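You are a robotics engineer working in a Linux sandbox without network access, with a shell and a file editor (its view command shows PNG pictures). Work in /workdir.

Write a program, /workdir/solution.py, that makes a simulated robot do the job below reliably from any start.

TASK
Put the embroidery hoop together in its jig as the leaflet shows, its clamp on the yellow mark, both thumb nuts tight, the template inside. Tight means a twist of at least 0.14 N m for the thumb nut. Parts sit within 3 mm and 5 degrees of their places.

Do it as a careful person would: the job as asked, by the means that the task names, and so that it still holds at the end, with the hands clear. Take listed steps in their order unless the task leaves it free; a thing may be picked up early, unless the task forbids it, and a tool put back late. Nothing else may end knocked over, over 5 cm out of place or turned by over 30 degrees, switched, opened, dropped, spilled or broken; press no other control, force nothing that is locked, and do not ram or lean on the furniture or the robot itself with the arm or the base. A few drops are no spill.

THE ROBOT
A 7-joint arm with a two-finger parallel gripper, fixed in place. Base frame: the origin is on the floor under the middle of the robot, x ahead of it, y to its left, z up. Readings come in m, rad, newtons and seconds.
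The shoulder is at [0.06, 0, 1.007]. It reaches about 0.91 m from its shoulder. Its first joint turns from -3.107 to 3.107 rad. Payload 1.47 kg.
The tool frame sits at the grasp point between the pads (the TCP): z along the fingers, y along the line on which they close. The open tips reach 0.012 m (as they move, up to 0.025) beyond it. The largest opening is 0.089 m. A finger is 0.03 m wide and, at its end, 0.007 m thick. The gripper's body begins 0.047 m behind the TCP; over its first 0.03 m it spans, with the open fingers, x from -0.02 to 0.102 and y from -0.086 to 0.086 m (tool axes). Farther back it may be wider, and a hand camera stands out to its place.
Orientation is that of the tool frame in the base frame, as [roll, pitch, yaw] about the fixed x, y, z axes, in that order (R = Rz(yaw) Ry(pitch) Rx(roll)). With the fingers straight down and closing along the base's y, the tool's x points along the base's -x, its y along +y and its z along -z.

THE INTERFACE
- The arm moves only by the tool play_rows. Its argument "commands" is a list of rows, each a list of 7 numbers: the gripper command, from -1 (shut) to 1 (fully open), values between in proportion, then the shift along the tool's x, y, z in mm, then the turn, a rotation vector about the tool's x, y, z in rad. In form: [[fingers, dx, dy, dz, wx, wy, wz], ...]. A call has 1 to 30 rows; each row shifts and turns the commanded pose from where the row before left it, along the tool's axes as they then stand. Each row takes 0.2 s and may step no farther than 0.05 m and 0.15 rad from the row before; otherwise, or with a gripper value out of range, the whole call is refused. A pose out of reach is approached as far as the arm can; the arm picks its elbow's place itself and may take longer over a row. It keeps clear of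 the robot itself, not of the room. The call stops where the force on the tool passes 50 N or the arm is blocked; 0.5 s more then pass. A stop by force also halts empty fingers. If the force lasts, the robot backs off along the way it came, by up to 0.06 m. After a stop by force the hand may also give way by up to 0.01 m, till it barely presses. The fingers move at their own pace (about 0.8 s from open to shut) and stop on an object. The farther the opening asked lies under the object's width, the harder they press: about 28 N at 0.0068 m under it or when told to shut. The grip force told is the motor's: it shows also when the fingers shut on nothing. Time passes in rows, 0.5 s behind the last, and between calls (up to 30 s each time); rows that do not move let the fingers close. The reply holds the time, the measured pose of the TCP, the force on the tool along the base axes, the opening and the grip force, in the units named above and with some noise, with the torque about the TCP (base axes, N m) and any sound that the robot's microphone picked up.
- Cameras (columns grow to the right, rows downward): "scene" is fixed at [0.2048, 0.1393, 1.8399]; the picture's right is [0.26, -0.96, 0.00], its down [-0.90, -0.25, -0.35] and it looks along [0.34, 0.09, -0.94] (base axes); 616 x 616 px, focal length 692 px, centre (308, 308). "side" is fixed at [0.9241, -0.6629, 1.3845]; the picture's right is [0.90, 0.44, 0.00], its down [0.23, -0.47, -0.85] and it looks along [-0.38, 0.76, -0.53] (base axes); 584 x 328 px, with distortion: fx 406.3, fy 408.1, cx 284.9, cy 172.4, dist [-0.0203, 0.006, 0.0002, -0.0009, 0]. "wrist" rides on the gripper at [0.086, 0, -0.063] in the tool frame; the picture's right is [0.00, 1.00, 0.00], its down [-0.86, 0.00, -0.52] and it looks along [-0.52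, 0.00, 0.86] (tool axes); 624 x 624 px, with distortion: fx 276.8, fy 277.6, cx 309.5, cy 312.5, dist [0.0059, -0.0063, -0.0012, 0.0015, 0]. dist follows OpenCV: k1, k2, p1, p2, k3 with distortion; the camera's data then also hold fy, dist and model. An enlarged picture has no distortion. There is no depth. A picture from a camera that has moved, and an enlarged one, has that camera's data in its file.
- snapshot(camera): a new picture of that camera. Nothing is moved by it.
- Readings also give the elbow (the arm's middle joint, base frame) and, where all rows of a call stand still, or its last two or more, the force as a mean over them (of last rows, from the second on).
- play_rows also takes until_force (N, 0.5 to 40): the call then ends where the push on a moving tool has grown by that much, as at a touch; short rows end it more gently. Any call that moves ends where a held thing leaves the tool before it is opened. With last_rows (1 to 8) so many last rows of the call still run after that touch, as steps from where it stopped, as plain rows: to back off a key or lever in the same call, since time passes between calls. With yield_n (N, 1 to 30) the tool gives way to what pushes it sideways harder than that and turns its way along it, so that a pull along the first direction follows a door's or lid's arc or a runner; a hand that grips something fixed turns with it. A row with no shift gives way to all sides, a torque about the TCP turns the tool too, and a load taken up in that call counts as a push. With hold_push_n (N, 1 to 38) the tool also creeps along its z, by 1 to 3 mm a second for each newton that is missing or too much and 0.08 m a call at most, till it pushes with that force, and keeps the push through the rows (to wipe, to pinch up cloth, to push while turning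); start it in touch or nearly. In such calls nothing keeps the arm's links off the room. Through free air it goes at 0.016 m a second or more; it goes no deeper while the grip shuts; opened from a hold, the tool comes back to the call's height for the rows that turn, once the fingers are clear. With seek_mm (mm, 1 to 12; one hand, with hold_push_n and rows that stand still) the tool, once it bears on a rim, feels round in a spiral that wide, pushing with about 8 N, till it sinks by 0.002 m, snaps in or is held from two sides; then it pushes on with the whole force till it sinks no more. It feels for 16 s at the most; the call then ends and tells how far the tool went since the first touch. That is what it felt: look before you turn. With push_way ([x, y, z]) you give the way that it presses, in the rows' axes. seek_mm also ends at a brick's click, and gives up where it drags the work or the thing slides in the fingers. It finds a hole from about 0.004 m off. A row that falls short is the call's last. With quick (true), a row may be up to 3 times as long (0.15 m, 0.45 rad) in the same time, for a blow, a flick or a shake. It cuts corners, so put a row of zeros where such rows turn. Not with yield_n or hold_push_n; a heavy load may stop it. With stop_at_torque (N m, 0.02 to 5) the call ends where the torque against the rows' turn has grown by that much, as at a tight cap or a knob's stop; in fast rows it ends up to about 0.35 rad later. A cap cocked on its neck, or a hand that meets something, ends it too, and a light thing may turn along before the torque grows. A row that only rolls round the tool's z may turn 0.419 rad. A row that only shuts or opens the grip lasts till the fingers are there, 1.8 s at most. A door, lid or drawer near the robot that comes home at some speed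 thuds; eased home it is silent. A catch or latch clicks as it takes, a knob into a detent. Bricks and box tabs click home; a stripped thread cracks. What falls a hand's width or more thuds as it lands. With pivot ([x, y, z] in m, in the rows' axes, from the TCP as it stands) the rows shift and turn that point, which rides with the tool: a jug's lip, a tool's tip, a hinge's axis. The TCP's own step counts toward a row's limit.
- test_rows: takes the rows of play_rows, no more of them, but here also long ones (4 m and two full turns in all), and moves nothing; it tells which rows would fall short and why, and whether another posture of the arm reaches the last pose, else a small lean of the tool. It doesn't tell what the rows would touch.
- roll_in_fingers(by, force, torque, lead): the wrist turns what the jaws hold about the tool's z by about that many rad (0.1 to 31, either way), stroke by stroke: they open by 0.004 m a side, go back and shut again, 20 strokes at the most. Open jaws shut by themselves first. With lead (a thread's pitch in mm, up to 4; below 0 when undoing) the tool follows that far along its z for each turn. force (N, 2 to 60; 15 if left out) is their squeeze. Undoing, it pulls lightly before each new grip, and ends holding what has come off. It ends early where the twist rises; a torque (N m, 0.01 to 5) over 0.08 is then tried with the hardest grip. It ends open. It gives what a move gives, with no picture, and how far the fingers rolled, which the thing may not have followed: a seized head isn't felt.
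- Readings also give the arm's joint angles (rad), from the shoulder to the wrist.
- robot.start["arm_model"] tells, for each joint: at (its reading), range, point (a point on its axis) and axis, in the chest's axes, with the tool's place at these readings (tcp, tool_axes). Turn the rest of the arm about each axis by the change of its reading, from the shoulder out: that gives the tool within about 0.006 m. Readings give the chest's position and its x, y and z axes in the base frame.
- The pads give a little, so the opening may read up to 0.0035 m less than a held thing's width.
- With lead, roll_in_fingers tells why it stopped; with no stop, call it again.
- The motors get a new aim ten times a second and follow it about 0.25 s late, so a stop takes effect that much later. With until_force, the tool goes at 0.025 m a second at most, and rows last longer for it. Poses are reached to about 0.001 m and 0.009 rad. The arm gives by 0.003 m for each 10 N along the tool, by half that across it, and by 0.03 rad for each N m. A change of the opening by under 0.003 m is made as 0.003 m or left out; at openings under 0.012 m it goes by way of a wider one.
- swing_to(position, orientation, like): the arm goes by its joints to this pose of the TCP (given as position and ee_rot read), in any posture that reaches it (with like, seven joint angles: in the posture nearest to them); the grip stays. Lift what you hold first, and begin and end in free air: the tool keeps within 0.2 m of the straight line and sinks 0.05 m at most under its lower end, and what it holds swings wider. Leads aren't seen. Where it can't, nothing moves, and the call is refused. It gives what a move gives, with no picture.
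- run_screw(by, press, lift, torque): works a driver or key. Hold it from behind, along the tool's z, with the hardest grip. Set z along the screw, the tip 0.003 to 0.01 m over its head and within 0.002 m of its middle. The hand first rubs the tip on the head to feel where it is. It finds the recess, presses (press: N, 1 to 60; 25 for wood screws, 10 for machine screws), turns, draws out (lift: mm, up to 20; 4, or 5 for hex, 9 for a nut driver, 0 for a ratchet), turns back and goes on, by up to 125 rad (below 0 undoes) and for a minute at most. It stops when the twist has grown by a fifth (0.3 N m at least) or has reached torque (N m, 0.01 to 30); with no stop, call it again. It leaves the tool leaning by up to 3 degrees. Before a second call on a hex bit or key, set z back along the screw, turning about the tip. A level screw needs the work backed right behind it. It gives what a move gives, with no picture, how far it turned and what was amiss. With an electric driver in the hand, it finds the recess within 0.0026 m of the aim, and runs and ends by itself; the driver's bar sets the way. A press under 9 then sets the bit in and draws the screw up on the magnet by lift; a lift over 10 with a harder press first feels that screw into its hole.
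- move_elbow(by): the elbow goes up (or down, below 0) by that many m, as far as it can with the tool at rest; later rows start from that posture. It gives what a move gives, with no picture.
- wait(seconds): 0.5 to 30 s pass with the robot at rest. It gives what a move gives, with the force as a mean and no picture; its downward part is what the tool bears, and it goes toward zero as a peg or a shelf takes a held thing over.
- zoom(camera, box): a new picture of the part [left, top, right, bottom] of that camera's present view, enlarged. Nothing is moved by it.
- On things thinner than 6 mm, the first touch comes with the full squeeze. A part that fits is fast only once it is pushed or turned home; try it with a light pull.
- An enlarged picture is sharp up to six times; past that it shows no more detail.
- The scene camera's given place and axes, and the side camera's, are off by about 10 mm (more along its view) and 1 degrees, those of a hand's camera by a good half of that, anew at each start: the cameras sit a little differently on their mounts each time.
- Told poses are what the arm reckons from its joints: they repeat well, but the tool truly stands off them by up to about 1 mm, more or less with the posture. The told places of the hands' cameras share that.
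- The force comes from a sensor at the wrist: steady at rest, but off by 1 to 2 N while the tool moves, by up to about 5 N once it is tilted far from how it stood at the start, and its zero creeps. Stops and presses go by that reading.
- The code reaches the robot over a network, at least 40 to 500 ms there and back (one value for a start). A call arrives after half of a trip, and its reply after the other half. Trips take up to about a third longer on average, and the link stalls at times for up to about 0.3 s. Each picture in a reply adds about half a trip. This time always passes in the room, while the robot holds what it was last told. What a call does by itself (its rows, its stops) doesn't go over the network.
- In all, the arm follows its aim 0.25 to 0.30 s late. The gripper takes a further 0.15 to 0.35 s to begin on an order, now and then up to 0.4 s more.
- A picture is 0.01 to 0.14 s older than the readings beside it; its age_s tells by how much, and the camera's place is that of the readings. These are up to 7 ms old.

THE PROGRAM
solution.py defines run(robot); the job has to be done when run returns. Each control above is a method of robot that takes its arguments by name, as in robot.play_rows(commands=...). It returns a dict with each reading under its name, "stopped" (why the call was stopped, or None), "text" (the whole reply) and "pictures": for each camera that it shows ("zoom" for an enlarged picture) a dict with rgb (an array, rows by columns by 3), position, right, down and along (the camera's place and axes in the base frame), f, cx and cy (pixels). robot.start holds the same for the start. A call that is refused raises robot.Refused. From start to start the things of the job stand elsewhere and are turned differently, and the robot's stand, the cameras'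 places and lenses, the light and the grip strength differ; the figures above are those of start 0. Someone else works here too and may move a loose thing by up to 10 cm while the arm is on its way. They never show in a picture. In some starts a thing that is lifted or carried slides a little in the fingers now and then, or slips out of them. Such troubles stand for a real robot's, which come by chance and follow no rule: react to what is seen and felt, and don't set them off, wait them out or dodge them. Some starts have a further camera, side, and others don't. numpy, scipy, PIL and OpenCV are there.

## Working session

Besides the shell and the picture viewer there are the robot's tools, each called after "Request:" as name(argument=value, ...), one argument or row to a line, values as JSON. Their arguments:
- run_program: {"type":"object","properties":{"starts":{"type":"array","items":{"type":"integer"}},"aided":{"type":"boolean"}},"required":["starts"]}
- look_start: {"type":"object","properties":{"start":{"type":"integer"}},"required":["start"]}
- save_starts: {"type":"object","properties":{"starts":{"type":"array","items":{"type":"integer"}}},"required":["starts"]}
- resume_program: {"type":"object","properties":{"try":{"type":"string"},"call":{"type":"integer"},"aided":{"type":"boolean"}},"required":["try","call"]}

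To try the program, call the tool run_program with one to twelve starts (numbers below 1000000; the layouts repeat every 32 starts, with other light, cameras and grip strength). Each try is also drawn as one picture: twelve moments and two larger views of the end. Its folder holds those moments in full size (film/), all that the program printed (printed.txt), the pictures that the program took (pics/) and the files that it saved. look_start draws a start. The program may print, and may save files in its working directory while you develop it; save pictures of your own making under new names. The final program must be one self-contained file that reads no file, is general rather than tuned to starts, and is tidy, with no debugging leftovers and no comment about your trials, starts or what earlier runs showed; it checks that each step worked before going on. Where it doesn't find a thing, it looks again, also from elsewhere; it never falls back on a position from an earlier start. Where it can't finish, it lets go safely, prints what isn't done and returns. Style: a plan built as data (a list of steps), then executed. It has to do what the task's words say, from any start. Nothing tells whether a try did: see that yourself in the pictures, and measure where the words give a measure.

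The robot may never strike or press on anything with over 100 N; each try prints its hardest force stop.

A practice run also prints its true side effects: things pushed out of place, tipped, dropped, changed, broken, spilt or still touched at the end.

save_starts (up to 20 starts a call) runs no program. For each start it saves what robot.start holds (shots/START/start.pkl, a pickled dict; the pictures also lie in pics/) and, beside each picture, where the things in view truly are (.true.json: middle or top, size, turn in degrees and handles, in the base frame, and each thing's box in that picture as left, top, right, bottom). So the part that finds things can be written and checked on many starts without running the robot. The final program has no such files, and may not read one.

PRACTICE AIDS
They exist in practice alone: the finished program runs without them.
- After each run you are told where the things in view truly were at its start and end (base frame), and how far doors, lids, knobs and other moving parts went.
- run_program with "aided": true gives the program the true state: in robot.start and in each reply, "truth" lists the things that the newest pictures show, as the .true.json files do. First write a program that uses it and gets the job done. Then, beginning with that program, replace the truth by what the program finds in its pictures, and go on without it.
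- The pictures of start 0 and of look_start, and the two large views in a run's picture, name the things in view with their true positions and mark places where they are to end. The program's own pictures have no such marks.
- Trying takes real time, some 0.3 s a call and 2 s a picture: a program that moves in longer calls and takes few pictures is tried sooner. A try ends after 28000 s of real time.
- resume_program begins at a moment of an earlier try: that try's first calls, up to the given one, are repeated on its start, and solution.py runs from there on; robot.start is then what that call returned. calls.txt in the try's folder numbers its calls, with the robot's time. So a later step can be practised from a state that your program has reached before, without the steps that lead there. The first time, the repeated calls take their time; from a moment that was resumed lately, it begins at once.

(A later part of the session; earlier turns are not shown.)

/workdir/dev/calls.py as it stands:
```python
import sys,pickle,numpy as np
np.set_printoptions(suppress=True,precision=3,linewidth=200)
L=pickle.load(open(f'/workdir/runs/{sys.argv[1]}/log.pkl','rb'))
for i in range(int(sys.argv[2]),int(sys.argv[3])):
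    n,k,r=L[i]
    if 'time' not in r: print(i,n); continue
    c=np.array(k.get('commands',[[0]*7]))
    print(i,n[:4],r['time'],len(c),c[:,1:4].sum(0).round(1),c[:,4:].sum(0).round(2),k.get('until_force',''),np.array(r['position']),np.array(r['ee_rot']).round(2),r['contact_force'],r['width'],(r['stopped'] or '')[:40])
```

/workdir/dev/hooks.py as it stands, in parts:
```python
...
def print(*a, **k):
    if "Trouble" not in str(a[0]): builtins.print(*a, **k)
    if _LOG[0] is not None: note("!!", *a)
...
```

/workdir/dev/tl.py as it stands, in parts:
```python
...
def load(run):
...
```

Request:
run_program(
  starts=[6,8,11,12,35,41],
  aided=true,
)

```text
start 6: the program ran to its end; ended at 1205 s after 548 calls; force stops 0; side effects: none; picture: runs/016_start6/film.png
truly, at the start (base frame, m): outer ring middle [0.338, 0.053, 0.751], turned 140.0 degrees; inner ring middle [0.62, -0.46, 0.761], turned 2.0 degrees; hoop arm middle [0.354, -0.395, 0.769], turned -90.0 degrees; hoop arm middle [0.416, -0.395, 0.769], turned -90.0 degrees; centring template middle [0.544, 0.086, 0.76], turned 10.0 degrees; thumb nut middle [0.43, -0.12, 0.754], turned -5.0 degrees; thumb nut middle [0.286, -0.131, 0.754], turned -77.0 degrees; orange banded cone middle [0.365, 0.277, 0.787], turned 70.0 degrees; purple banded cone middle [0.443, 0.277, 0.787], turned -150.0 degrees; pink banded cone middle [0.365, 0.355, 0.787], turned 0.0 degrees; order label middle [0.565, 0.325, 0.815], turned -90.0 degrees; teal banded cone middle [0.443, 0.355, 0.787], turned 140.0 degrees; label feeder middle [0.591, 0.325, 0.777], turned -90.0 degrees
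truly, at the end (base frame, m): outer ring middle [0.55, -0.156, 0.767], turned -90.0 degrees; inner ring middle [0.557, -0.155, 0.777], turned 90.0 degrees; hoop arm middle [0.557, -0.049, 0.787], turned 89.0 degrees; hoop arm middle [0.556, -0.263, 0.787], turned -91.0 degrees; centring template middle [0.544, 0.086, 0.76], turned 10.0 degrees; thumb nut middle [0.557, -0.229, 0.793], turned 132.0 degrees; thumb nut middle [0.286, -0.131, 0.754], turned -77.0 degrees; hoop jig middle [0.556, -0.158, 0.763], turned -90.0 degrees; hoop board middle [0.585, -0.16, 0.743], turned -90.0 degrees; leaflet middle [0.784, -0.16, 0.879], turned -90.0 degrees; arm rest middle [0.385, -0.395, 0.753], turned -90.0 degrees
truly, parts that move: order carton right bottom flap turns from 90 (shut) to 0 (open) degrees: -0 at the start, -0 to -0 on the way, -0 at the end
Not done: the outer ring in the jig, its clamp on the yellow mark
Not done: the inner ring in the outer ring
Not done: the right arm on its ear
Not done: the left arm on its ear
Not done: the right thumb nut, tight
Not done: the left thumb nut, tight
Not done: the template inside the hoop
calls 549 cpu 442

start 8: the program ran to its end; ended at 990 s after 524 calls; force stops 0; side effects: none; picture: runs/016_start8/film.png
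truly, at the start (base frame, m): outer ring middle [0.257, 0.449, 0.751], turned 58.0 degrees; inner ring middle [0.799, 0.136, 0.761], turned -76.0 degrees; hoop arm middle [0.6, 0.042, 0.769], turned -45.0 degrees; hoop arm middle [0.644, 0.085, 0.769], turned -45.0 degrees; centring template middle [0.428, 0.562, 0.76], turned 45.0 degrees; thumb nut middle [0.364, 0.352, 0.754], turned -7.0 degrees; thumb nut middle [0.356, 0.244, 0.754], turned -168.0 degrees; arm rest middle [0.622, 0.064, 0.753], turned -45.0 degrees; hoop jig middle [0.575, 0.348, 0.763], turned -45.0 degrees; hoop board middle [0.598, 0.371, 0.743], turned -45.0 degrees
truly, at the end (base frame, m): outer ring middle [0.572, 0.344, 0.767], turned -45.0 degrees; inner ring middle [0.576, 0.35, 0.777], turned -45.0 degrees; hoop arm middle [0.501, 0.426, 0.787], turned 136.0 degrees; hoop arm middle [0.651, 0.274, 0.787], turned -48.0 degrees; centring template middle [0.577, 0.35, 0.776], turned 14.0 degrees; thumb nut middle [0.629, 0.298, 0.79], turned -75.0 degrees; thumb nut middle [0.524, 0.403, 0.79], turned 122.0 degrees; hoop jig middle [0.575, 0.349, 0.763], turned -45.0 degrees; hoop board middle [0.598, 0.371, 0.743], turned -45.0 degrees; arm rest middle [0.622, 0.064, 0.753], turned -45.0 degrees
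truly, parts that move: order carton right wall turns from 90 (shut) to 0 (open) degrees: 2 at the start, 2 to 2 on the way, 2 at the end
calls 525 cpu 106

start 11: the program ran to its end; ended at 1041 s after 585 calls; force stops 0; side effects: none; picture: runs/016_start11/film.png
truly, at the start (base frame, m): outer ring middle [0.385, -0.017, 0.751], turned -151.0 degrees; inner ring middle [0.605, -0.503, 0.761], turned 110.0 degrees; hoop arm middle [0.404, -0.395, 0.769], turned -90.0 degrees; hoop arm middle [0.466, -0.395, 0.769], turned -90.0 degrees; centring template middle [0.56, 0.082, 0.76], turned 90.0 degrees; thumb nut middle [0.472, -0.243, 0.754], turned -65.0 degrees; thumb nut middle [0.385, -0.239, 0.754], turned 39.0 degrees; hoop jig middle [0.603, -0.16, 0.763], turned -90.0 degrees; orange banded cone middle [0.415, 0.277, 0.787], turned 70.0 degrees; purple banded cone middle [0.493, 0.277, 0.787], turned -150.0 degrees; hoop board middle [0.635, -0.16, 0.743], turned -90.0 degrees
truly, at the end (base frame, m): outer ring middle [0.598, -0.161, 0.767], turned -90.0 degrees; inner ring middle [0.605, -0.16, 0.777], turned 90.0 degrees; hoop arm middle [0.603, -0.052, 0.787], turned 93.0 degrees; hoop arm middle [0.605, -0.266, 0.787], turned -90.0 degrees; centring template middle [0.604, -0.16, 0.776], turned 60.0 degrees; thumb nut middle [0.605, -0.234, 0.79], turned -104.0 degrees; thumb nut middle [0.604, -0.086, 0.79], turned 1.0 degrees; hoop jig middle [0.603, -0.16, 0.763], turned -90.0 degrees; hoop board middle [0.635, -0.16, 0.743], turned -90.0 degrees; arm rest middle [0.435, -0.395, 0.753], turned -90.0 degrees
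calls 586 cpu 112

start 12: the program ran to its end; ended at 897 s after 433 calls; force stops 0; side effects: none; picture: runs/016_start12/film.png
truly, at the start (base frame, m): outer ring middle [0.407, 0.115, 0.751], turned 112.0 degrees; inner ring middle [0.627, -0.495, 0.761], turned 3.0 degrees; hoop arm middle [0.354, -0.395, 0.769], turned -90.0 degrees; hoop arm middle [0.416, -0.395, 0.769], turned -90.0 degrees; centring template middle [0.655, 0.122, 0.76], turned -96.0 degrees; thumb nut middle [0.41, -0.111, 0.754], turned 113.0 degrees; thumb nut middle [0.391, -0.252, 0.754], turned 115.0 degrees; arm rest middle [0.385, -0.395, 0.753], turned -90.0 degrees; hoop jig middle [0.553, -0.16, 0.763], turned -90.0 degrees; hoop board middle [0.585, -0.16, 0.743], turned -90.0 degrees
truly, at the end (base frame, m): outer ring middle [0.548, -0.16, 0.767], turned -90.0 degrees; inner ring middle [0.555, -0.16, 0.777], turned 89.0 degrees; hoop arm middle [0.555, -0.052, 0.787], turned 92.0 degrees; hoop arm middle [0.554, -0.267, 0.787], turned -90.0 degrees; centring template middle [0.555, -0.16, 0.776], turned 143.0 degrees; thumb nut middle [0.556, -0.086, 0.79], turned 73.0 degrees; thumb nut middle [0.554, -0.234, 0.79], turned 76.0 degrees; hoop jig middle [0.553, -0.16, 0.763], turned -90.0 degrees; hoop board middle [0.585, -0.16, 0.743], turned -90.0 degrees; leaflet middle [0.784, -0.16, 0.879], turned -90.0 degrees; arm rest middle [0.385, -0.395, 0.753], turned -90.0 degrees
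truly, parts that move: order carton right wall turns from 90 (shut) to 0 (open) degrees: 2 at the start, 2 to 2 on the way, 2 at the end; order carton right bottom flap turns from 90 (shut) to 0 (open) degrees: -0 at the start, -0 to -0 on the way, -0 at the end
calls 434 cpu 91

start 35: the program ran to its end; ended at 1923 s after 1090 calls; force stops 0; side effects: none; picture: runs/016_start35/film.png
truly, at the start (base frame, m): outer ring middle [0.326, 0.043, 0.751], turned 73.0 degrees; inner ring middle [0.631, -0.555, 0.761], turned 13.0 degrees; hoop arm middle [0.354, -0.445, 0.769], turned -90.0 degrees; hoop arm middle [0.416, -0.445, 0.769], turned -90.0 degrees; centring template middle [0.591, 0.085, 0.76], turned 73.0 degrees; thumb nut middle [0.303, -0.162, 0.754], turned 113.0 degrees; thumb nut middle [0.343, -0.296, 0.754], turned -25.0 degrees; purple banded cone middle [0.443, 0.227, 0.787], turned -150.0 degrees; orange banded cone middle [0.365, 0.227, 0.787], turned 70.0 degrees; order label middle [0.565, 0.275, 0.815], turned -90.0 degrees; teal banded cone middle [0.443, 0.305, 0.787], turned 140.0 degrees; pink banded cone middle [0.365, 0.305, 0.787], turned 0.0 degrees; label feeder middle [0.591, 0.275, 0.777], turned -90.0 degrees; hoop jig middle [0.553, -0.21, 0.763], turned -90.0 degrees
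truly, at the end (base frame, m): outer ring middle [0.547, -0.207, 0.767], turned -103.0 degrees; inner ring middle [0.554, -0.21, 0.777], turned 90.0 degrees; hoop arm middle [0.554, -0.103, 0.787], turned 89.0 degrees; hoop arm middle [0.555, -0.317, 0.787], turned -90.0 degrees; centring template middle [0.591, 0.085, 0.76], turned 73.0 degrees; thumb nut middle [0.554, -0.136, 0.793], turned 171.0 degrees; thumb nut middle [0.554, -0.284, 0.79], turned -36.0 degrees; hoop jig middle [0.553, -0.21, 0.763], turned -90.0 degrees; hoop board middle [0.585, -0.21, 0.743], turned -90.0 degrees; leaflet middle [0.784, -0.21, 0.879], turned -90.0 degrees
truly, parts that move: order carton right bottom flap turns from 90 (shut) to 0 (open) degrees: -0 at the start, -0 to -0 on the way, -0 at the end; order carton right top flap turns from 90 (shut) to 0 (open) degrees: -0 at the start, -0 to -0 on the way, -0 at the end; order carton back top flap turns from 90 (shut) to 0 (open) degrees: 0 at the start, 0 to 0 on the way, 0 at the end; order carton right wall turns from 90 (shut) to 0 (open) degrees: 2 at the start, 2 to 2 on the way, 2 at the end; order carton back wall turns from 90 (shut) to 0 (open) degrees: 178 at the start, 178 to 178 on the way, 178 at the end
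Not done: the outer ring in the jig, its clamp on the yellow mark
Not done: the left thumb nut, tight
Not done: the template inside the hoop
calls 1091 cpu 622

start 41: the program ran to its end; ended at 1018 s after 410 calls; force stops 0; side effects: none; picture: runs/016_start41/film.png
truly, at the start (base frame, m): outer ring middle [0.359, 0.285, 0.751], turned -146.0 degrees; inner ring middle [0.849, 0.113, 0.761], turned 45.0 degrees; hoop arm middle [0.671, -0.029, 0.769], turned -45.0 degrees; hoop arm middle [0.715, 0.015, 0.769], turned -45.0 degrees; centring template middle [0.436, 0.544, 0.76], turned 40.0 degrees; thumb nut middle [0.776, -0.077, 0.754], turned 54.0 degrees; thumb nut middle [0.505, 0.024, 0.751], turned 84.0 degrees; hoop jig middle [0.646, 0.278, 0.763], turned -45.0 degrees; arm rest middle [0.693, -0.007, 0.753], turned -45.0 degrees
truly, at the end (base frame, m): outer ring middle [0.642, 0.274, 0.767], turned -45.0 degrees; inner ring middle [0.646, 0.28, 0.777], turned 135.0 degrees; hoop arm middle [0.572, 0.355, 0.787], turned 136.0 degrees; hoop arm middle [0.721, 0.204, 0.787], turned -44.0 degrees; centring template middle [0.647, 0.28, 0.776], turned 100.0 degrees; thumb nut middle [0.594, 0.333, 0.79], turned 49.0 degrees; thumb nut middle [0.698, 0.227, 0.79], turned 14.0 degrees; hoop jig middle [0.646, 0.278, 0.763], turned -45.0 degrees; hoop board middle [0.668, 0.3, 0.743], turned -45.0 degrees
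truly, parts that move: order carton right bottom flap turns from 90 (shut) to 0 (open) degrees: -0 at the start, -0 to -0 on the way, -0 at the end; order carton right wall turns from 90 (shut) to 0 (open) degrees: 2 at the start, 2 to 2 on the way, 2 at the end
calls 411 cpu 81
```

```bash
cd /workdir; cut -c1-200 runs/016_start6/log.txt | sed -n '1,130p'
```

```text
jig [ 0.5549 -0.1601  0.7621] -90.04 mount [ 98.2  -5.2 -57.7] [0.88, 0.88, 0.85, 0.81, 0.87, 0.86]
== the outer ring in the jig, its clamp on the yellow mark 37.1
survey hoop arm 0.99 [267.5 -140.0 -1.2 | 0.0 0.0 180.0]
survey template 0.99 [-245.0 -10.0 -16.0 | 0.0 0.0 0.0]
survey hoop arm 0.98 [202.5 -200.0 -1.2 | 0.0 0.0 0.0]
survey thumb nut 0.93 [-40.0 -125.0 -16.0 | 0.0 0.0 0.0]
survey thumb nut 0.93 [-27.5 -265.0 -16.0 | 0.0 0.0 0.0]
survey outer ring 0.92 [-205.0 -222.5 -16.0 | -0.0 -0.0 -130.0]
survey inner ring 0.86 [300.0 62.5 -16.0 | 0.0 0.0 90.0]
choose outer ring 1.48 [0.0 -70.6 26.4 | 0.0 180.0 0.0] rolls 1.0 -1.93
measure outer ring 0.9 [-207.1 -222.2 -15.8 | -0.0 -0.1 -129.9] [0.9, 0.91] #34 err 1 tilt 0/0 ov1
measure outer ring 0.83 [-207.0 -221.8 -15.6 | -0.1 -0.3 -129.7] [0.83, 0.86] #39 err 1 tilt 0/0 ov2
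shut outer ring 0.0239 27.7 [-0.1, 0.4, 0.2] [-0.0 0.0 0.0 | 0.1 -0.1 -0.1]
grip outer ring [0.91] change [0.2 0.3 -0.5 | -0.2 -0.0 0.2] w 0.0239 ov3
grip outer ring [0.89, 0.89, 0.89] change [-0.0 0.0 -0.0 | -0.0 -0.1 -0.1] w 0.0239 ov4
above [0.2 0.3 13.0 | 0.0 0.1 0.1]
lowered [0.4 0.7 0.3 | 0.2 -0.0 0.1] True [0.0, 0.4, 0.4] [-0.11, -0.05, 0.03]
check outer ring 0.91 [0.3 0.7 0.3 | -0.0 0.1 0.2] middle off [0.3 0.7] ov5
== the inner ring in the outer ring 128.9
choose inner ring 1.53 [35.7 -42.5 30.4 | 169.1 61.6 0.0] rolls 1.77 0.47
measure inner ring 0.93 [300.0 65.1 -16.0 | -0.0 -0.0 -87.9] [0.93, 0.93] #76 err 0 tilt 0/0 ov6
measure inner ring 0.93 [300.0 65.2 -15.8 | 0.0 -0.0 -87.9] [0.93, 0.93] #81 err 0 tilt 0/0 ov7
shut inner ring 0.0087 27.4 [0.0, 0.6, -0.1] [0.1 0.1 -1.0 | -0.2 0.1 0.2]
grip inner ring [0.97] change [0.2 -0.1 0.1 | 0.0 0.0 0.0] w 0.0087 ov8
grip inner ring [0.96] change [-0.0 0.0 -0.1 | -0.1 -0.1 -0.0] w 0.0087 ov9
base 0.82 [0.1 0.9 0.1 | -0.0 0.0 0.5] ov10
above [-0.2 0.0 14.0 | 0.0 0.2 0.1]
lowered [0.3 -0.5 5.6 | 0.0 0.2 0.1] False [-0.2, 0.4, -0.6] [-0.09, 0.0, 0.02]
base 0.68 [0.4 1.0 0.1 | -0.0 0.0 0.1] ov11
check inner ring 0.9 [0.1 -0.6 0.2 | -0.0 0.0 0.4] middle off [0.4 0.4] ov12
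== the right arm on its ear 178.7
choose hoop arm 0.95 [41.0 0.0 16.7 | 0.0 180.0 0.0] rolls 0.74 -2.08
measure hoop arm 1.0 [201.9 -138.7 -1.2 | 0.0 -0.0 -0.0] [1.0, 1.0] #113 err 0 tilt 0/0 ov13
choose hoop arm 1.74 [41.0 0.0 16.7 | 180.0 0.0 0.0] rolls 0.72 1.06
measure hoop arm 0.99 [201.7 -138.7 -1.2 | 0.0 -0.0 -0.0] [0.99, 0.99] #118 err 0 tilt 0/0 ov14
measure hoop arm 0.99 [201.1 -138.9 -0.9 | 0.0 0.1 -0.0] [0.99, 1.0] #123 err 1 tilt 0/0 ov15
shut hoop arm 0.0315 28.3 [0.1, 0.5, 0.1] [0.1 -0.1 -0.1 | 0.0 -0.2 -0.2]
grip hoop arm [0.95] change [0.3 0.1 -0.3 | 0.1 0.0 0.0] w 0.0315 ov16
grip hoop arm [0.98] change [0.3 -0.0 0.2 | -0.2 -0.0 0.1] w 0.0315 ov17
base 0.83 [0.3 0.8 0.0 | -0.0 -0.0 0.7] ov18
above [-0.9 0.4 15.4 | -0.2 0.1 -0.2]
lowered [0.0 0.2 5.7 | -0.2 0.1 -0.2] True [0.1, -0.1, 0.8] [-0.02, 0.05, 0.02]
lowered [-0.8 -0.4 0.3 | -0.2 0.2 -0.1] True [-0.5, 0.2, 0.4] [0.02, 0.01, 0.04]
base 0.48 [-1.4 0.9 0.0 | -0.0 0.0 -0.1] ov19
check hoop arm 0.97 [0.7 0.6 0.1 | -0.0 0.0 0.8] middle off [-0.7  1.8] ov20
== the left arm on its ear 234.4
choose hoop arm 2.15 [41.0 0.0 16.7 | 180.0 0.0 0.0] rolls 0.63 -1.66
measure hoop arm 1.0 [201.8 -200.7 -1.2 | 0.0 -0.0 -0.1] [1.0, 0.99] #156 err 0 tilt 0/0 ov21
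measure hoop arm 0.99 [201.6 -200.6 -1.0 | 0.0 0.0 -0.0] [0.99, 0.99] #161 err 0 tilt 0/0 ov22
shut hoop arm 0.032 28.4 [0.0, 0.2, 0.3] [-0.1 0.4 0.7 | -0.1 0.2 0.2]
grip hoop arm [0.93] change [0.1 -0.3 -0.3 | 0.1 -0.0 -0.2] w 0.032 ov23
grip hoop arm [0.97] change [0.2 0.0 0.1 | 0.0 -0.1 0.0] w 0.032 ov24
base 0.31 [-0.1 0.9 0.0 | 0.0 -0.0 -0.0] ov25
above [0.7 0.4 14.6 | 0.2 -0.1 -0.2]
lowered [0.1 -0.1 8.4 | 0.2 0.1 -0.2] True [-0.6, -0.1, 2.0] [-0.08, 0.02, 0.0]
lowered [1.4 0.8 1.8 | 0.1 0.3 -0.0] True [0.0, 0.1, -1.5] [0.03, -0.04, 0.04]
base 0.41 [0.1 -0.4 0.0 | 0.0 -0.0 -0.1] ov26
check hoop arm 0.95 [0.5 -0.5 0.1 | 0.0 0.0 -0.2] middle off [ 0.5 -0.4] ov27
== the right thumb nut, tight 288.3
choose thumb nut 0.35 [0.0 0.0 27.0 | 127.3 127.3 0.0] rolls -0.31 0.61
measure thumb nut 0.99 [-39.7 -125.0 -16.0 | -0.0 -0.0 0.0] [0.99, 0.97] #198 err 0 tilt 0/0 ov28
measure thumb nut 0.94 [-40.0 -125.2 -16.0 | -0.0 -0.0 0.0] [0.94, 0.96] #203 err 0 tilt 0/0 ov29
shut thumb nut 0.0216 27.9 [-0.1, 0.4, -0.3] [0.0 -0.1 -0.5 | 0.2 -0.0 -0.2]
grip thumb nut [0.99] change [-0.2 -0.1 -0.3 | -0.1 0.2 -0.0] w 0.0216 ov30
grip thumb nut [0.95] change [0.0 0.1 0.1 | -0.2 0.0 -0.0] w 0.0216 ov31
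base 0.46 [-0.7 -0.1 0.0 | 0.0 0.0 -0.4] ov32
above [-0.0 0.1 12.6 | -0.2 -0.0 0.1]
lowered [-0.4 0.4 5.1 | -0.1 0.1 0.1] True [0.4, 0.0, -0.1] [-0.05, -0.03, -0.01]
   <222 roll_in_fingers> time: 347.0 / contact_force: [0.1, 0.1, -0.1] / moment: [-0.01, 0.02, 0.01] / width: 0.0329 / fingers rolled: 3.002 / strokes: 3
   <225 roll_in_fingers> time: 394.1 / contact_force: [0.3, 0.2, -0.1] / moment: [-0.04, 0.04, 0.01] / width: 0.034 / fingers rolled: 13.003 / strokes: 5
!! Trouble: a pose is out of reach
!! Trouble: a pose is out of reach
measure thumb nut 0.98 [69.2 2.1 23.4 | -0.0 -0.1 -60.8] [0.52, 0.35, 0.98] #240 err 1 tilt 0/0 ov33
base 0.8 [-4.8 1.9 0.1 | -0.0 0.0 -0.1] ov34
check hoop arm 0.91 [-0.1 0.6 0.2 | 0.0 -0.0 -0.7] middle off [ 4.6 -1.9] ov35
base 0.75 [-4.7 1.9 0.0 | -0.0 -0.0 -0.1] ov36
check hoop arm 0.85 [0.8 -0.4 0.1 | -0.0 -0.1 -0.9] middle off [-3.9  0.7] ov37
base 0.72 [-3.6 1.9 0.1 | -0.0 0.0 -0.0] ov38
check inner ring 0.94 [-1.1 0.0 0.2 | -0.0 0.0 -0.1] middle off [-4.7  1.9] ov39
check outer ring 0.83 [-3.6 1.9 0.3 | -0.1 0.0 -0.1] middle off [-3.6  1.9] ov40
check outer ring 0.82 [-3.6 1.7 0.1 | 0.0 0.0 -0.0] middle off [-3.6  1.7] ov41
check outer ring 0.91 [-3.5 2.1 0.2 | 0.0 -0.0 -0.2] middle off [-3.6  2.1] ov42
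!! Trouble: the outer ring is out of its seat
measure outer ring 0.82 [-3.5 2.0 0.2 | 0.0 0.0 -0.0] [0.82, 0.82] #273 err 1 tilt 0/0 ov43
base 0.76 [-4.8 2.1 -0.0 | 0.0 -0.0 -0.1] ov44
check hoop arm 0.91 [-0.3 0.6 0.1 | 0.0 -0.0 -0.6] middle off [ 4.6 -2. ] ov45
base 0.76 [-4.6 1.8 0.0 | -0.0 0.0 -0.1] ov46
check hoop arm 0.86 [0.7 -0.4 0.1 | -0.0 -0.1 -0.9] middle off [-3.9  0.7] ov47
check inner ring 0.93 [-4.7 1.9 0.2 | -0.0 0.0 -0.1] middle off [-4.7  1.9] ov48
check inner ring 0.89 [-4.9 1.8 0.2 | 0.0 0.0 0.0] middle off [-4.8  1.8] ov49
check inner ring 0.88 [-4.6 1.9 0.2 | -0.0 -0.0 -0.1] middle off [-4.6  1.9] ov50
!! Trouble: the inner ring is out of its seat
measure inner ring 0.66 [-4.8 2.1 0.3 | 0.0 -0.0 -0.1] [0.66, 0.66, 0.66] #302 err 0 tilt 0/0 ov51
measure inner ring 0.65 [-4.8 2.1 0.2 | -0.2 0.0 -0.1] [0.65, 0.66, 0.66] #303 err 0 tilt 0/0 ov52
measure inner ring 0.17 [-91.9 61.3 -9.3 | -9.3 -16.3 109.6] [0.11, 0.12, 0.17] #304 err 108 tilt 16/0 ov53
measure inner ring 0.11 [-80.0 67.3 -1.1 | 2.5 -11.8 100.4] [0.11, 0.1, 0.11] #305 err 99 tilt 11/0 ov54
check hoop arm 0.91 [4.4 -1.4 0.1 | 0.0 -0.0 -0.8] middle off [ 4.4 -1.8] ov55
check hoop arm 0.94 [4.7 -1.6 0.2 | 0.0 -0.1 -0.7] middle off [ 4.7 -2. ] ov56
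check hoop arm 0.98 [3.9 -1.5 0.1 | 0.0 0.0 -0.7] middle off [ 3.9 -1.9] ov57
!! Trouble: the hoop arm is out of its seat
measure hoop arm 0.93 [-78.4 1.8 17.8 | -0.1 -0.4 179.3] [0.62, 0.93] #326 err 1 tilt 0/0 ov58
check hoop arm 0.85 [-3.9 1.5 0.1 | -0.0 -0.0 -1.1] middle off [-3.9  0.9] ov59
check hoop arm 0.97 [-4.3 1.7 0.0 | 0.0 0.0 -1.1] middle off [-4.3  1. ] ov60
check hoop arm 0.9 [-4.1 1.6 0.1 | -0.0 -0.0 -1.1] middle off [-4.1  0.9] ov61
!! Trouble: the hoop arm is out of its seat
measure hoop arm 0.92 [69.6 1.7 17.8 | -0.5 -0.2 -1.1] [0.81, 0.92] #347 err 1 tilt 0/0 ov62
== the outer ring in the jig, its clamp on the yellow mark 612.0
!! Trouble: the fingers don't get round the outer ring
measure outer ring 0.81 [-3.7 2.1 0.6 | 0.5 -0.0 0.0] [0.81, 0.87] #355 err 1 tilt 0/0 ov63
== the outer ring in the jig, its clamp on the yellow mark 636.7
!! Trouble: the fingers don't get round the outer ring
measure outer ring 0.8 [-3.4 2.1 0.1 | 0.0 -0.0 -0.1] [0.8, 0.81, 0.81] #363 err 1 tilt 0/0 ov64
== the outer ring in the jig, its clamp on the yellow mark 655.9
!! Trouble: the fingers don't get round the outer ring
measure outer ring 0.82 [-3.5 1.7 0.3 | -0.0 -0.0 -0.2] [0.82, 0.82] #371 err 1 tilt 0/0 ov65
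== the outer ring in the jig, its clamp on the yellow mark 681.3
!! Trouble: the fingers don't get round the outer ring
measure outer ring 0.79 [-3.4 1.9 0.5 | 0.4 -0.2 -0.1] [0.79, 0.81, 0.81] #379 err 1 tilt 0/0 ov66
== the outer ring in the jig, its clamp on the yellow mark 704.4
!! Trouble: the fingers don't get round the outer ring
measure outer ring 0.84 [-3.4 1.8 0.3 | -0.0 0.0 -0.1] [0.84, 0.83] #387 err 1 tilt 0/0 ov67
== the outer ring in the jig, its clamp on the yellow mark 728.0
!! Trouble: the fingers don't get round the outer ring
measure outer ring 0.82 [-3.5 2.1 0.3 | 0.0 0.0 -0.0] [0.82, 0.81] #395 err 1 tilt 0/0 ov68
== the outer ring in the jig, its clamp on the yellow mark 751.5
!! Trouble: the fingers don't get round the outer ring
measure outer ring 0.89 [-3.6 2.0 0.4 | -0.0 -0.1 -0.2] [0.81, 0.89] #403 err 1 tilt 0/0 ov69
== the outer ring in the jig, its clamp on the yellow mark 774.3
!! Trouble: the fingers don't get round the outer ring
measure outer ring 0.79 [-3.3 2.1 0.5 | 0.4 -0.0 -0.3] [0.79, 0.82, 0.82] #411 err 1 tilt 0/0 ov70
```

```bash
cd /workdir; python dev/calls.py 016_start6 218 236; python - <<'E'
import pickle,numpy as np
L=pickle.load(open('/workdir/runs/016_start6/log.pkl','rb'))
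for i in range(220,230):
    print(i,L[i][0],L[i][2].get('joint angles'))
for i in (225,226,227):
    print(i,L[i][1]); print(L[i][2]['text'])
E
```

```text
218 play 324.8 1 [-0.9 -0.3  0.1] [-0.    0.    0.01]  [ 0.554 -0.234  0.84 ] [-3.14 -0.   -1.05] [-0.1, 0.3, -0.7] 0.0216 
219 play 326.9 7 [-0.1  0.  17.3] [-0.  0. -0.] 6 [ 0.554 -0.233  0.822] [-3.14 -0.   -1.05] [0.1, 0.4, -0.4] 0.0216 
220 play 327.8 1 [0. 0. 0.] [-0.  0. -0.]  [ 0.554 -0.233  0.823] [-3.14 -0.   -1.05] [0.2, 0.4, -0.4] 0.0216 
221 play 330.7 14 [-0.1  0.  14. ] [-0.  0. -0.] 4 [ 0.555 -0.234  0.815] [-3.14 -0.   -1.05] [0.4, 0.0, -0.1] 0.0212 stopped in row 11: the force on the tool
222 roll 347.0 1 [0 0 0] [0 0 0]  [ 0.555 -0.233  0.815] [-3.14 -0.   -1.96] [0.1, 0.1, -0.1] 0.0329 
223 play 351.2 17 [0.7 0.6 1. ] [ 0.   -0.   -1.96]  [ 0.555 -0.234  0.813] [-3.14 -0.    0.  ] [0.2, 0.3, -0.1] 0.0331 
224 play 352.1 1 [0. 0. 0.] [ 0.  0. -0.]  [ 0.555 -0.234  0.813] [-3.14 -0.    0.  ] [0.2, 0.3, -0.1] 0.0331 
225 roll 394.1 1 [0 0 0] [0 0 0]  [ 0.555 -0.233  0.812] [-3.14 -0.    2.7 ] [0.3, 0.2, -0.1] 0.034 
226 play 396.4 22 [-1.2 -0.3 -1.8] [-0.  -0.   2.7]  [ 0.555 -0.233  0.812] [ 3.14 -0.    2.03] [0.3, 0.4, -0.2] 0.034 
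227 play 397.7 1 [0. 0. 0.] [0. 0. 0.]  [ 0.555 -0.233  0.812] [ 3.14 -0.    2.03] [0.4, 0.6, 0.0] 0.0432 
228 play 399.4 5 [  0.   0. -20.] [0. 0. 0.]  [ 0.555 -0.233  0.833] [ 3.14 -0.    2.03] [0.1, 0.3, -0.2] 0.0432 
229 play 400.3 1 [ 0.  0. -3.] [0. 0. 0.]  [ 0.555 -0.233  0.836] [ 3.14 -0.    2.03] [0.3, 0.6, 0.0] 0.0432 
230 play 402.0 1 [0. 0. 0.] [0. 0. 0.]  [ 0.555 -0.233  0.836] [ 3.14 -0.    2.03] [0.3, 0.6, -0.1] 0.0888 
231 play 403.2 12 [ 29.3  23.5 -57.6] [ 0.06 -0.1   1.17]  [ 0.555 -0.233  0.836] [ 3.14 -0.    2.03] [0.2, 0.6, -0.1] 0.0888 
232 swin 407.5 1 [0 0 0] [0 0 0]  [ 0.46  -0.129  1.092] [-3.14 -0.   -0.31] [0.1, 0.6, -0.3] 0.0888 
233 play 408.4 1 [0. 0. 0.] [0. 0. 0.]  [ 0.46  -0.129  1.092] [-3.14 -0.   -0.31] [0.2, 0.5, -0.2] 0.0888 
234 play 410.9 9 [182.6  55.5 192.4] [ 0.02 -0.1   0.43]  [ 0.586 -0.263  0.892] [ 3.14  0.1  -0.74] [0.1, 0.6, 0.2] 0.0888 
235 wait 412.1 1 [0 0 0] [0 0 0]  [ 0.586 -0.263  0.892] [ 3.14  0.1  -0.74] [-0.1, 0.7, 0.1] 0.0888 
220 play_rows [-0.279, 0.435, -0.176, 1.909, 0.101, 0.803, 0.541]
221 play_rows [-0.281, 0.45, -0.175, 1.911, 0.106, 0.785, 0.538]
222 roll_in_fingers [-0.084, 0.478, -0.389, 1.904, 0.244, 0.805, 1.36]
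223 play_rows [-0.4, 0.45, -0.045, 1.908, 0.028, 0.782, -0.464]
224 play_rows [-0.4, 0.45, -0.047, 1.908, 0.028, 0.782, -0.463]
225 roll_in_fingers [0.202, 0.583, -0.719, 1.883, 0.494, 0.866, 2.815]
226 play_rows [0.602, 1.606, -1.726, 1.799, 1.571, 1.731, 3.061]
227 play_rows [0.6, 1.604, -1.724, 1.798, 1.569, 1.731, 3.061]
228 play_rows [0.595, 1.571, -1.752, 1.787, 1.532, 1.749, 3.061]
229 play_rows [0.595, 1.566, -1.756, 1.785, 1.527, 1.752, 3.061]
225 {'by': 13.0, 'force': 15, 'torque': 0.19, 'lead': 0.8}
time: 394.1
position: [0.5555, -0.2325, 0.812]
ee_rot: [-3.141, -0.003, 2.7]
contact_force: [0.3, 0.2, -0.1]
mean force: [0.22, 0.36, -0.09]
moment: [-0.04, 0.04, 0.01]
width: 0.034
grasp_force: 0.1
joint angles: [0.202, 0.583, -0.719, 1.883, 0.494, 0.866, 2.815]
elbow: [0.2571, 0.0048, 1.23]
chest position: [-0.0001, -0.0, 1.007]
chest axes: [[1.0, 0.0, 0.0], [0.0, 1.0, 0.0], [0.0, 0.0, 1.0]]
fingers rolled: 13.003
strokes: 5
226 {'commands': [[-0.24263038548752822, -0.0018186211794279927, -0.033976955053062474, -0.03500846379067557, -0.0001657106814627824, -2.7194105028880376e-05, 0.05193794930430603], [-0.24263038548752822, -0.00895217487029143, -0.08457725308699815, -0.0875350246584139, -0.0004011337283455234, -7.040473917316918e-05, 0.12984491314131125], [-0.24263038548752822, -0.019831778766521424, -0.08267072892409466, -0.0875676015813509, -0.00038240609631856, -7.410438648910993e-05, 0.1298449675878406], [-0.24263038548752822, -0.030373375687342552, -0.07937315928543964, -0.0875967656422949, -0.000363678456799246, -7.780403611682028e-05, 0.12984501922785477], [-0.24263038548752822, -0.04039969729896509, -0.07474002077773045, -0.08762207181367554, -0.00034495081019236736, -8.15036879763322e-05, 0.12984506806135276], [-0.24263038548752822, -0.04974215041464447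, -0.06884927589612122, -0.08764319367360329, -0.0003262231569027103, -8.520334198767993e-05, 0.12984511408833377], [-0.24263038548752822, -0.05824365548928734, -0.06180006042977304, -0.08765992723425153, -0.00030749549733506, -8.89029980708967e-05, 0.12984515730879592], [-0.24263038548752822, -0.0657612912693395, -0.05371101438650383, -0.08767219183269948, -0.0002887678318942043, -9.260265614602119e-05, 0.12984519772273942], [-0.24263038548752822, -0.0721687010712957, -0.044718284545108844, -0.08768002811154751, -0.00027004016098492947, -9.630231613308358e-05, 0.1298452353301625], [-0.24263038548752822, -0.07735822017579386, -0.034973232256207964, -0.08768359318234165, -0.000251312485012022, -0.00010000197795211872, 0.12984527013106506], [-0.24263038548752822, -0.08124268851869565, -0.024639885093824532, -0.08768315312202013, -0.00023258480438026813, -0.00010370164152316295, 0.1298453021254456], [-0.24263038548752822, -0.08375691816038533, -0.013892175251051242, -0.08767907300877287, -0.00021385711949445556, -0.00010740130676624645, 0.12984533131330392], [-0.24263038548752822, -0.08485879082613737, -0.002911011183992507, -0.08767180476076941, -0.00019512943075937158, -0.00011110097360140686, 0.1298453576946397], [-0.24263038548752822, -0.08452996703754712, 0.008118768197729054, -0.08766187308162365, -0.00017640173857980164, -0.00011480064194867805, 0.12984538126945133], [-0.24263038548752822, -0.08277619489704957, 0.01901150551519848, -0.08764985985731943, -0.00015767404336053427, -0.00011850031172809182, 0.1298454020377389], [-0.24263038548752822, -0.07962721332521738, 0.029583850681080825, -0.08763638738285007, -0.0001389463455063566, -0.00012219998285968345, 0.1298454199995028], [-0.24263038548752822, -0.07513625138028113, 0.039657847815344205, -0.08762210081803001,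 -0.0001202186454220551, -0.00012589965526348714, 0.129845435154741], [-0.24263038548752822, -0.06937913208915347, 0.04906393134196385, -0.08760765028492656, -0.00010149094351241816, -0.00012959932885953573, 0.12984544750345411], [-0.24263038548752822, -0.06245299587653852, 0.05764378082362409, -0.08759367303057264, -8.276324018223195e-05, -0.00013329900356786665, 0.12984545704564193], [-0.24263038548752822, -0.054474665089288, 0.0652529864709206, -0.08758077606785264, -6.403553583628453e-05, -0.00013699867930850787, 0.12984546378130388], [-0.24263038548752822, -0.04557867714416464, 0.07176348044846126, -0.08756951969901561, -4.5307830879363276e-05, -0.00014069835600149738, 0.12984546771044064], [-0.24263038548752822, -0.014366007768273903, 0.030826277217621545, -0.035024160923047276, -1.2892830106849315e-05, -5.738336209037407e-05, 0.051938187477141066]]}
time: 396.4
position: [0.5555, -0.2327, 0.8124]
ee_rot: [3.141, -0.002, 2.028]
contact_force: [0.3, 0.4, -0.2]
moment: [-0.07, 0.05, 0.01]
width: 0.034
grasp_force: 0.0
joint angles: [0.602, 1.606, -1.726, 1.799, 1.571, 1.731, 3.061]
elbow: [0.3309, 0.123, 1.0049]
out of reach, approached as far as the arm can: row 7 (row 7: joint 7 at its end (1 is at the shoulder); short by 0.0 m and 0.122 rad)
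joints allow a turn about the tool's z of: [0.0, -6.109]
chest position: [-0.0001, -0.0, 1.007]
chest axes: [[1.0, 0.0001, 0.0], [-0.0001, 1.0, 0.0], [0.0, 0.0, 1.0]]
227 {'commands': [[-0.038548752834466966, 0.0, 0.0, 0.0, 0.0, 0.0, 0.0]]}
time: 397.7
position: [0.5554, -0.2333, 0.8123]
ee_rot: [3.14, -0.002, 2.026]
contact_force: [0.4, 0.6, 0.0]
mean force: [0.38, 0.53, -0.05]
moment: [-0.09, 0.07, 0.01]
width: 0.0432
grasp_force: 0.0
joint angles: [0.6, 1.604, -1.724, 1.798, 1.569, 1.731, 3.061]
elbow: [0.3309, 0.123, 1.0049]
joints allow a turn about the tool's z of: [0.0, -6.109]
chest position: [-0.0001, -0.0, 1.007]
chest axes: [[1.0, 0.0, 0.0], [0.0, 1.0, 0.0], [0.0, 0.0, 1.0]]
```

```bash
cd /workdir; grep -v "^measure\|^grip\|^base\|^choose\|^above" runs/016_start35/log.txt | cut -c1-190 | sed -n '8,120p'
```

```text
survey outer ring 0.9 [-255.0 -235.0 -16.0 | 0.0 0.0 165.0]
survey inner ring 0.83 [345.0 75.0 -16.0 | 0.0 0.0 105.0]
shut outer ring 0.024 28.5 [-0.1, 0.2, -0.4] [0.2 -0.6 -0.5 | -0.2 -0.2 -0.3]
lowered [0.2 0.7 0.4 | 0.3 0.2 0.3] False [-0.8, -0.3, 2.8] [0.26, -0.06, 0.05]
check outer ring 0.88 [-0.4 0.8 0.2 | -0.0 0.1 0.5] middle off [-0.3  0.8] ov5
== the inner ring in the outer ring 119.1
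shut inner ring 0.0089 27.8 [0.8, 0.4, 0.5] [0.2 0.4 -0.1 | 0.1 -0.1 -0.1]
lowered [-0.2 -0.1 6.5 | -0.1 -0.0 -0.1] False [0.8, -0.6, -1.2] [0.13, 0.19, 0.06]
check inner ring 0.9 [-0.4 -0.9 0.1 | 0.0 0.0 -0.3] middle off [-1.   0.1] ov12
== the right arm on its ear 169.4
shut hoop arm 0.0317 28.4 [0.2, -0.4, 0.5] [-0.0 0.1 -0.2 | 0.1 0.0 -0.1]
lowered [0.8 0.1 2.9 | -0.0 0.1 0.1] True [0.6, -0.6, 1.3] [0.06, 0.14, 0.02]
lowered [-0.7 0.2 0.1 | 0.1 0.2 0.1] False [0.8, 1.0, 2.6] [-0.06, 0.05, 0.02]
check hoop arm 0.97 [0.4 -0.5 -0.1 | 0.0 0.0 -0.5] middle off [-1.5  0.5] ov19
== the left arm on its ear 217.8
shut hoop arm 0.0317 27.4 [0.1, -0.2, 0.8] [0.0 0.3 0.2 | 0.1 -0.1 -0.1]
lowered [-0.0 -0.2 0.3 | 0.3 0.1 -0.3] False [0.9, -0.1, 2.2] [0.06, 0.02, 0.0]
check hoop arm 0.97 [0.2 0.7 -0.1 | 0.0 -0.0 -0.4] middle off [2.2 0.7] ov26
== the right thumb nut, tight 263.2
shut thumb nut 0.0209 27.5 [-0.1, -0.4, 0.2] [-0.5 0.1 -0.6 | -0.1 0.4 0.2]
lowered [0.4 0.2 5.0 | 0.2 0.1 0.2] True [0.4, -0.3, 0.6] [0.09, 0.09, 0.03]
   <220 roll_in_fingers> time: 323.4 / contact_force: [0.1, -0.4, 0.5] / moment: [0.08, 0.03, 0.02] / width: 0.0329 / fingers rolled: 3.002 / strokes: 3
   <228 roll_in_fingers> time: 374.5 / contact_force: [0.3, -0.2, 0.1] / moment: [0.04, 0.05, 0.02] / width: 0.0341 / fingers rolled: 13.003 / strokes: 5
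   <236 roll_in_fingers> time: 428.0 / contact_force: [0.4, -0.2, 0.5] / moment: [0.04, 0.06, 0.02] / width: 0.0331 / fingers rolled: 13.003 / strokes: 5
   <239 roll_in_fingers> time: 473.7 / contact_force: [0.4, -0.8, 0.0] / moment: [0.13, 0.05, 0.02] / width: 0.0331 / fingers rolled: 8.884 / strokes: 5 / stopped: the twist at the wrist ros
   <247 roll_in_fingers> time: 494.2 / contact_force: [0.1, -0.1, -0.2] / moment: [0.03, 0.01, 0.02] / width: 0.0324 / fingers rolled: 0.017 / strokes: 2 / stopped: the twist at the wrist ro
check thumb nut 0.94 [0.1 -0.1 0.0 | 0.0 0.0 0.0] middle off [-0.4 -0.5] ov33
== the left thumb nut, tight 503.4
shut thumb nut 0.0209 27.7 [0.1, -0.3, 0.6] [0.5 -0.0 0.1 | 0.0 0.1 0.1]
   <280 play_rows> time: 533.3 / contact_force: [0.0, -0.1, 0.3] / moment: [0.03, 0.02, 0.03] / width: 0.0 / stopped in row 7: the held thing left the tool; the commanded pose is now the mea
!! Trouble: the part slipped in the fingers
check thumb nut 0.9 [0.1 -0.1 0.0 | -0.0 -0.0 -0.0] middle off [-0.4 -0.9] ov39
check hoop arm 0.89 [-0.1 -0.6 0.1 | -0.0 -0.0 0.8] middle off [0.4 0.4] ov41
check hoop arm 0.9 [0.0 0.3 -0.0 | 0.0 0.0 -0.0] middle off [-0.5 -0.3] ov43
check inner ring 0.94 [-0.5 -0.4 0.0 | 0.0 0.0 -0.0] middle off [-0.5 -0.6] ov45
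check outer ring 0.86 [0.0 -0.2 0.0 | -0.0 0.0 -0.3] middle off [-0.  -0.2] ov46
== the left thumb nut, tight 575.5
shut thumb nut 0.0221 28.2 [2.6, 1.7, 0.0] [-0.0 0.5 -0.5 | 0.3 -0.1 0.0]
== the left thumb nut, tight 628.9
shut thumb nut 0.0221 27.9 [-1.0, 0.4, 0.3] [0.3 0.2 0.3 | -0.1 -0.1 0.2]
== the left thumb nut, tight 700.3
shut thumb nut 0.0216 28.2 [-0.1, -0.4, 0.1] [-0.2 0.1 0.6 | 0.1 -0.1 0.1]
lowered [0.2 0.0 5.0 | 0.1 -0.1 -0.0] True [0.4, -0.3, 0.5] [0.04, 0.01, 0.03]
   <409 roll_in_fingers> time: 764.4 / contact_force: [0.3, -0.3, 0.5] / moment: [0.05, 0.05, 0.02] / width: 0.0331 / fingers rolled: 3.002 / strokes: 3
   <412 roll_in_fingers> time: 810.7 / contact_force: [0.1, -0.2, 0.1] / moment: [0.03, 0.03, 0.02] / width: 0.0331 / fingers rolled: 13.003 / strokes: 5
!! Trouble: a pose is out of reach
!! Trouble: a pose is out of reach
check thumb nut 0.92 [0.1 -0.1 0.0 | -0.0 -0.0 0.0] middle off [-0.3 -1. ] ov62
check hoop arm 0.9 [0.3 0.6 0.1 | 0.0 -0.0 -0.6] middle off [0.7 1.3] ov64
check hoop arm 0.91 [0.0 0.4 -0.0 | 0.0 0.0 0.0] middle off [-0.4 -0.5] ov66
check inner ring 0.96 [0.7 0.1 0.0 | -0.0 0.0 0.0] middle off [-0.4 -1. ] ov68
check outer ring 0.81 [-1.0 -1.1 0.1 | -0.0 0.0 -13.5] middle off [-2.7 -0.9] ov69
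check outer ring 0.87 [-0.7 -0.9 0.2 | 0.0 0.1 -13.3] middle off [-2.4 -0.7] ov70
check outer ring 0.84 [-1.0 -1.1 0.1 | -0.0 -0.0 -13.6] middle off [-2.7 -0.9] ov71
!! Trouble: the outer ring is out of its seat
check thumb nut 0.91 [0.1 -0.1 0.0 | -0.0 -0.0 0.0] middle off [-0.3 -1.1] ov74
check hoop arm 0.91 [0.3 0.7 0.1 | 0.0 -0.0 -0.6] middle off [0.7 1.5] ov76
check hoop arm 0.9 [0.0 0.4 -0.0 | 0.0 0.0 0.0] middle off [-0.4 -0.6] ov78
check inner ring 0.94 [-0.4 -1.1 0.0 | -0.0 0.0 0.0] middle off [-0.4 -1.1] ov79
== the outer ring in the jig, its clamp on the yellow mark 911.5
!! Trouble: the fingers don't get round the outer ring
check thumb nut 0.92 [0.1 -0.1 0.0 | -0.0 0.0 0.0] middle off [ 0.  -0.8] ov83
check hoop arm 0.9 [0.4 0.6 0.1 | 0.0 -0.0 -0.5] middle off [0.5 1.2] ov85
check hoop arm 0.9 [0.0 0.4 -0.0 | 0.0 0.0 -0.0] middle off [-0.  -0.3] ov87
check inner ring 0.97 [-0.1 -0.9 0.1 | -0.0 0.0 0.0] middle off [-0.1 -0.9] ov88
== the outer ring in the jig, its clamp on the yellow mark 958.6
!! Trouble: the fingers don't get round the outer ring
check thumb nut 0.9 [0.1 -0.1 0.0 | -0.0 0.0 0.0] middle off [-0.1 -0.8] ov91
check hoop arm 0.89 [0.2 0.6 0.1 | 0.0 -0.0 -0.5] middle off [0.4 1.1] ov93
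check hoop arm 0.89 [-0.0 0.4 -0.0 | 0.0 0.0 0.0] middle off [-0.2 -0.3] ov95
check inner ring 0.96 [-0.2 -0.9 0.0 | -0.0 0.0 -0.0] middle off [-0.2 -0.9] ov96
== the outer ring in the jig, its clamp on the yellow mark 998.7
!! Trouble: the fingers don't get round the outer ring
check thumb nut 0.9 [-0.0 -0.0 -0.0 | -0.0 -0.0 0.0] middle off [-0.3 -0.9] ov99
check hoop arm 0.9 [0.1 0.6 0.0 | 0.0 -0.0 -0.5] middle off [0.3 1.2] ov101
check hoop arm 0.9 [-0.1 0.4 -0.1 | 0.0 0.0 0.0] middle off [-0.3 -0.5] ov103
check inner ring 0.95 [-0.2 -1.0 -0.1 | 0.0 0.0 -0.0] middle off [-0.2 -1. ] ov104
== the outer ring in the jig, its clamp on the yellow mark 1036.4
!! Trouble: the fingers don't get round the outer ring
check thumb nut 0.91 [0.1 -0.1 0.0 | -0.0 -0.0 0.0] middle off [-0.2 -0.8] ov107
check hoop arm 0.91 [0.3 0.6 0.1 | 0.0 -0.0 -0.5] middle off [0.5 1.1] ov109
check hoop arm 0.9 [-0.0 0.4 -0.0 | 0.0 0.0 -0.0] middle off [-0.3 -0.3] ov111
check inner ring 0.96 [-0.3 -0.8 0.0 | -0.0 0.0 0.0] middle off [-0.3 -0.8] ov112
== the outer ring in the jig, its clamp on the yellow mark 1076.0
!! Trouble: the fingers don't get round the outer ring
check thumb nut 0.9 [0.1 -0.1 0.0 | -0.0 -0.0 0.0] middle off [-0.1 -0.9] ov118
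check hoop arm 0.9 [0.3 0.7 0.1 | 0.0 -0.0 -0.6] middle off [0.5 1.2] ov120
check hoop arm 0.9 [-0.0 0.4 -0.0 | 0.0 0.0 0.0] middle off [-0.2 -0.4] ov122
check inner ring 0.95 [-0.3 -0.9 0.0 | -0.0 0.0 0.0] middle off [-0.2 -0.9] ov123
== the outer ring in the jig, its clamp on the yellow mark 1131.8
!! Trouble: the fingers don't get round the outer ring
check thumb nut 0.9 [0.1 -0.1 0.0 | -0.0 -0.0 0.0] middle off [-0.2 -1. ] ov126
check hoop arm 0.89 [0.3 0.6 0.1 | 0.0 -0.0 -0.5] middle off [0.6 1.3] ov128
check hoop arm 0.91 [0.0 0.4 -0.0 | 0.0 0.0 0.1] middle off [-0.3 -0.5] ov130
check inner ring 0.95 [-0.3 -1.0 0.1 | -0.0 0.0 0.0] middle off [-0.3 -1. ] ov131
== the outer ring in the jig, its clamp on the yellow mark 1168.9
!! Trouble: the fingers don't get round the outer ring
check thumb nut 0.92 [0.1 -0.1 0.0 | -0.0 -0.0 0.0] middle off [-0.1 -1. ] ov134
check hoop arm 0.9 [0.2 0.6 0.1 | 0.0 -0.0 -0.5] middle off [0.5 1.3] ov136
check hoop arm 0.9 [-0.0 0.4 -0.0 | 0.0 0.0 -0.0] middle off [-0.3 -0.5] ov138
check inner ring 0.96 [-0.2 -1.0 0.0 | -0.0 0.0 0.0] middle off [-0.2 -1. ] ov139
== the outer ring in the jig, its clamp on the yellow mark 1207.3
!! Trouble: the fingers don't get round the outer ring
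check thumb nut 0.89 [0.1 -0.1 0.0 | -0.0 0.0 0.0] middle off [-0.3 -1.1] ov142
check hoop arm 0.89 [0.3 0.6 0.1 | 0.0 -0.1 -0.5] middle off [0.7 1.5] ov144
check hoop arm 0.89 [0.0 0.4 -0.1 | 0.0 0.0 0.0] middle off [-0.3 -0.5] ov146
check inner ring 0.94 [-0.4 -1.1 0.1 | -0.0 0.0 0.0] middle off [-0.4 -1.1] ov147
== the outer ring in the jig, its clamp on the yellow mark 1247.8
!! Trouble: the fingers don't get round the outer ring
check thumb nut 0.92 [0.1 -0.1 0.0 | -0.0 -0.0 0.0] middle off [-0.2 -1.1] ov150
check hoop arm 0.9 [0.3 0.6 0.1 | -0.0 -0.1 -0.6] middle off [0.7 1.3] ov152
check hoop arm 0.91 [0.0 0.4 -0.0 | 0.0 0.0 0.0] middle off [-0.3 -0.5] ov154
check inner ring 0.95 [-0.4 -1.0 0.1 | -0.0 0.0 0.0] middle off [-0.4 -1. ] ov155
```

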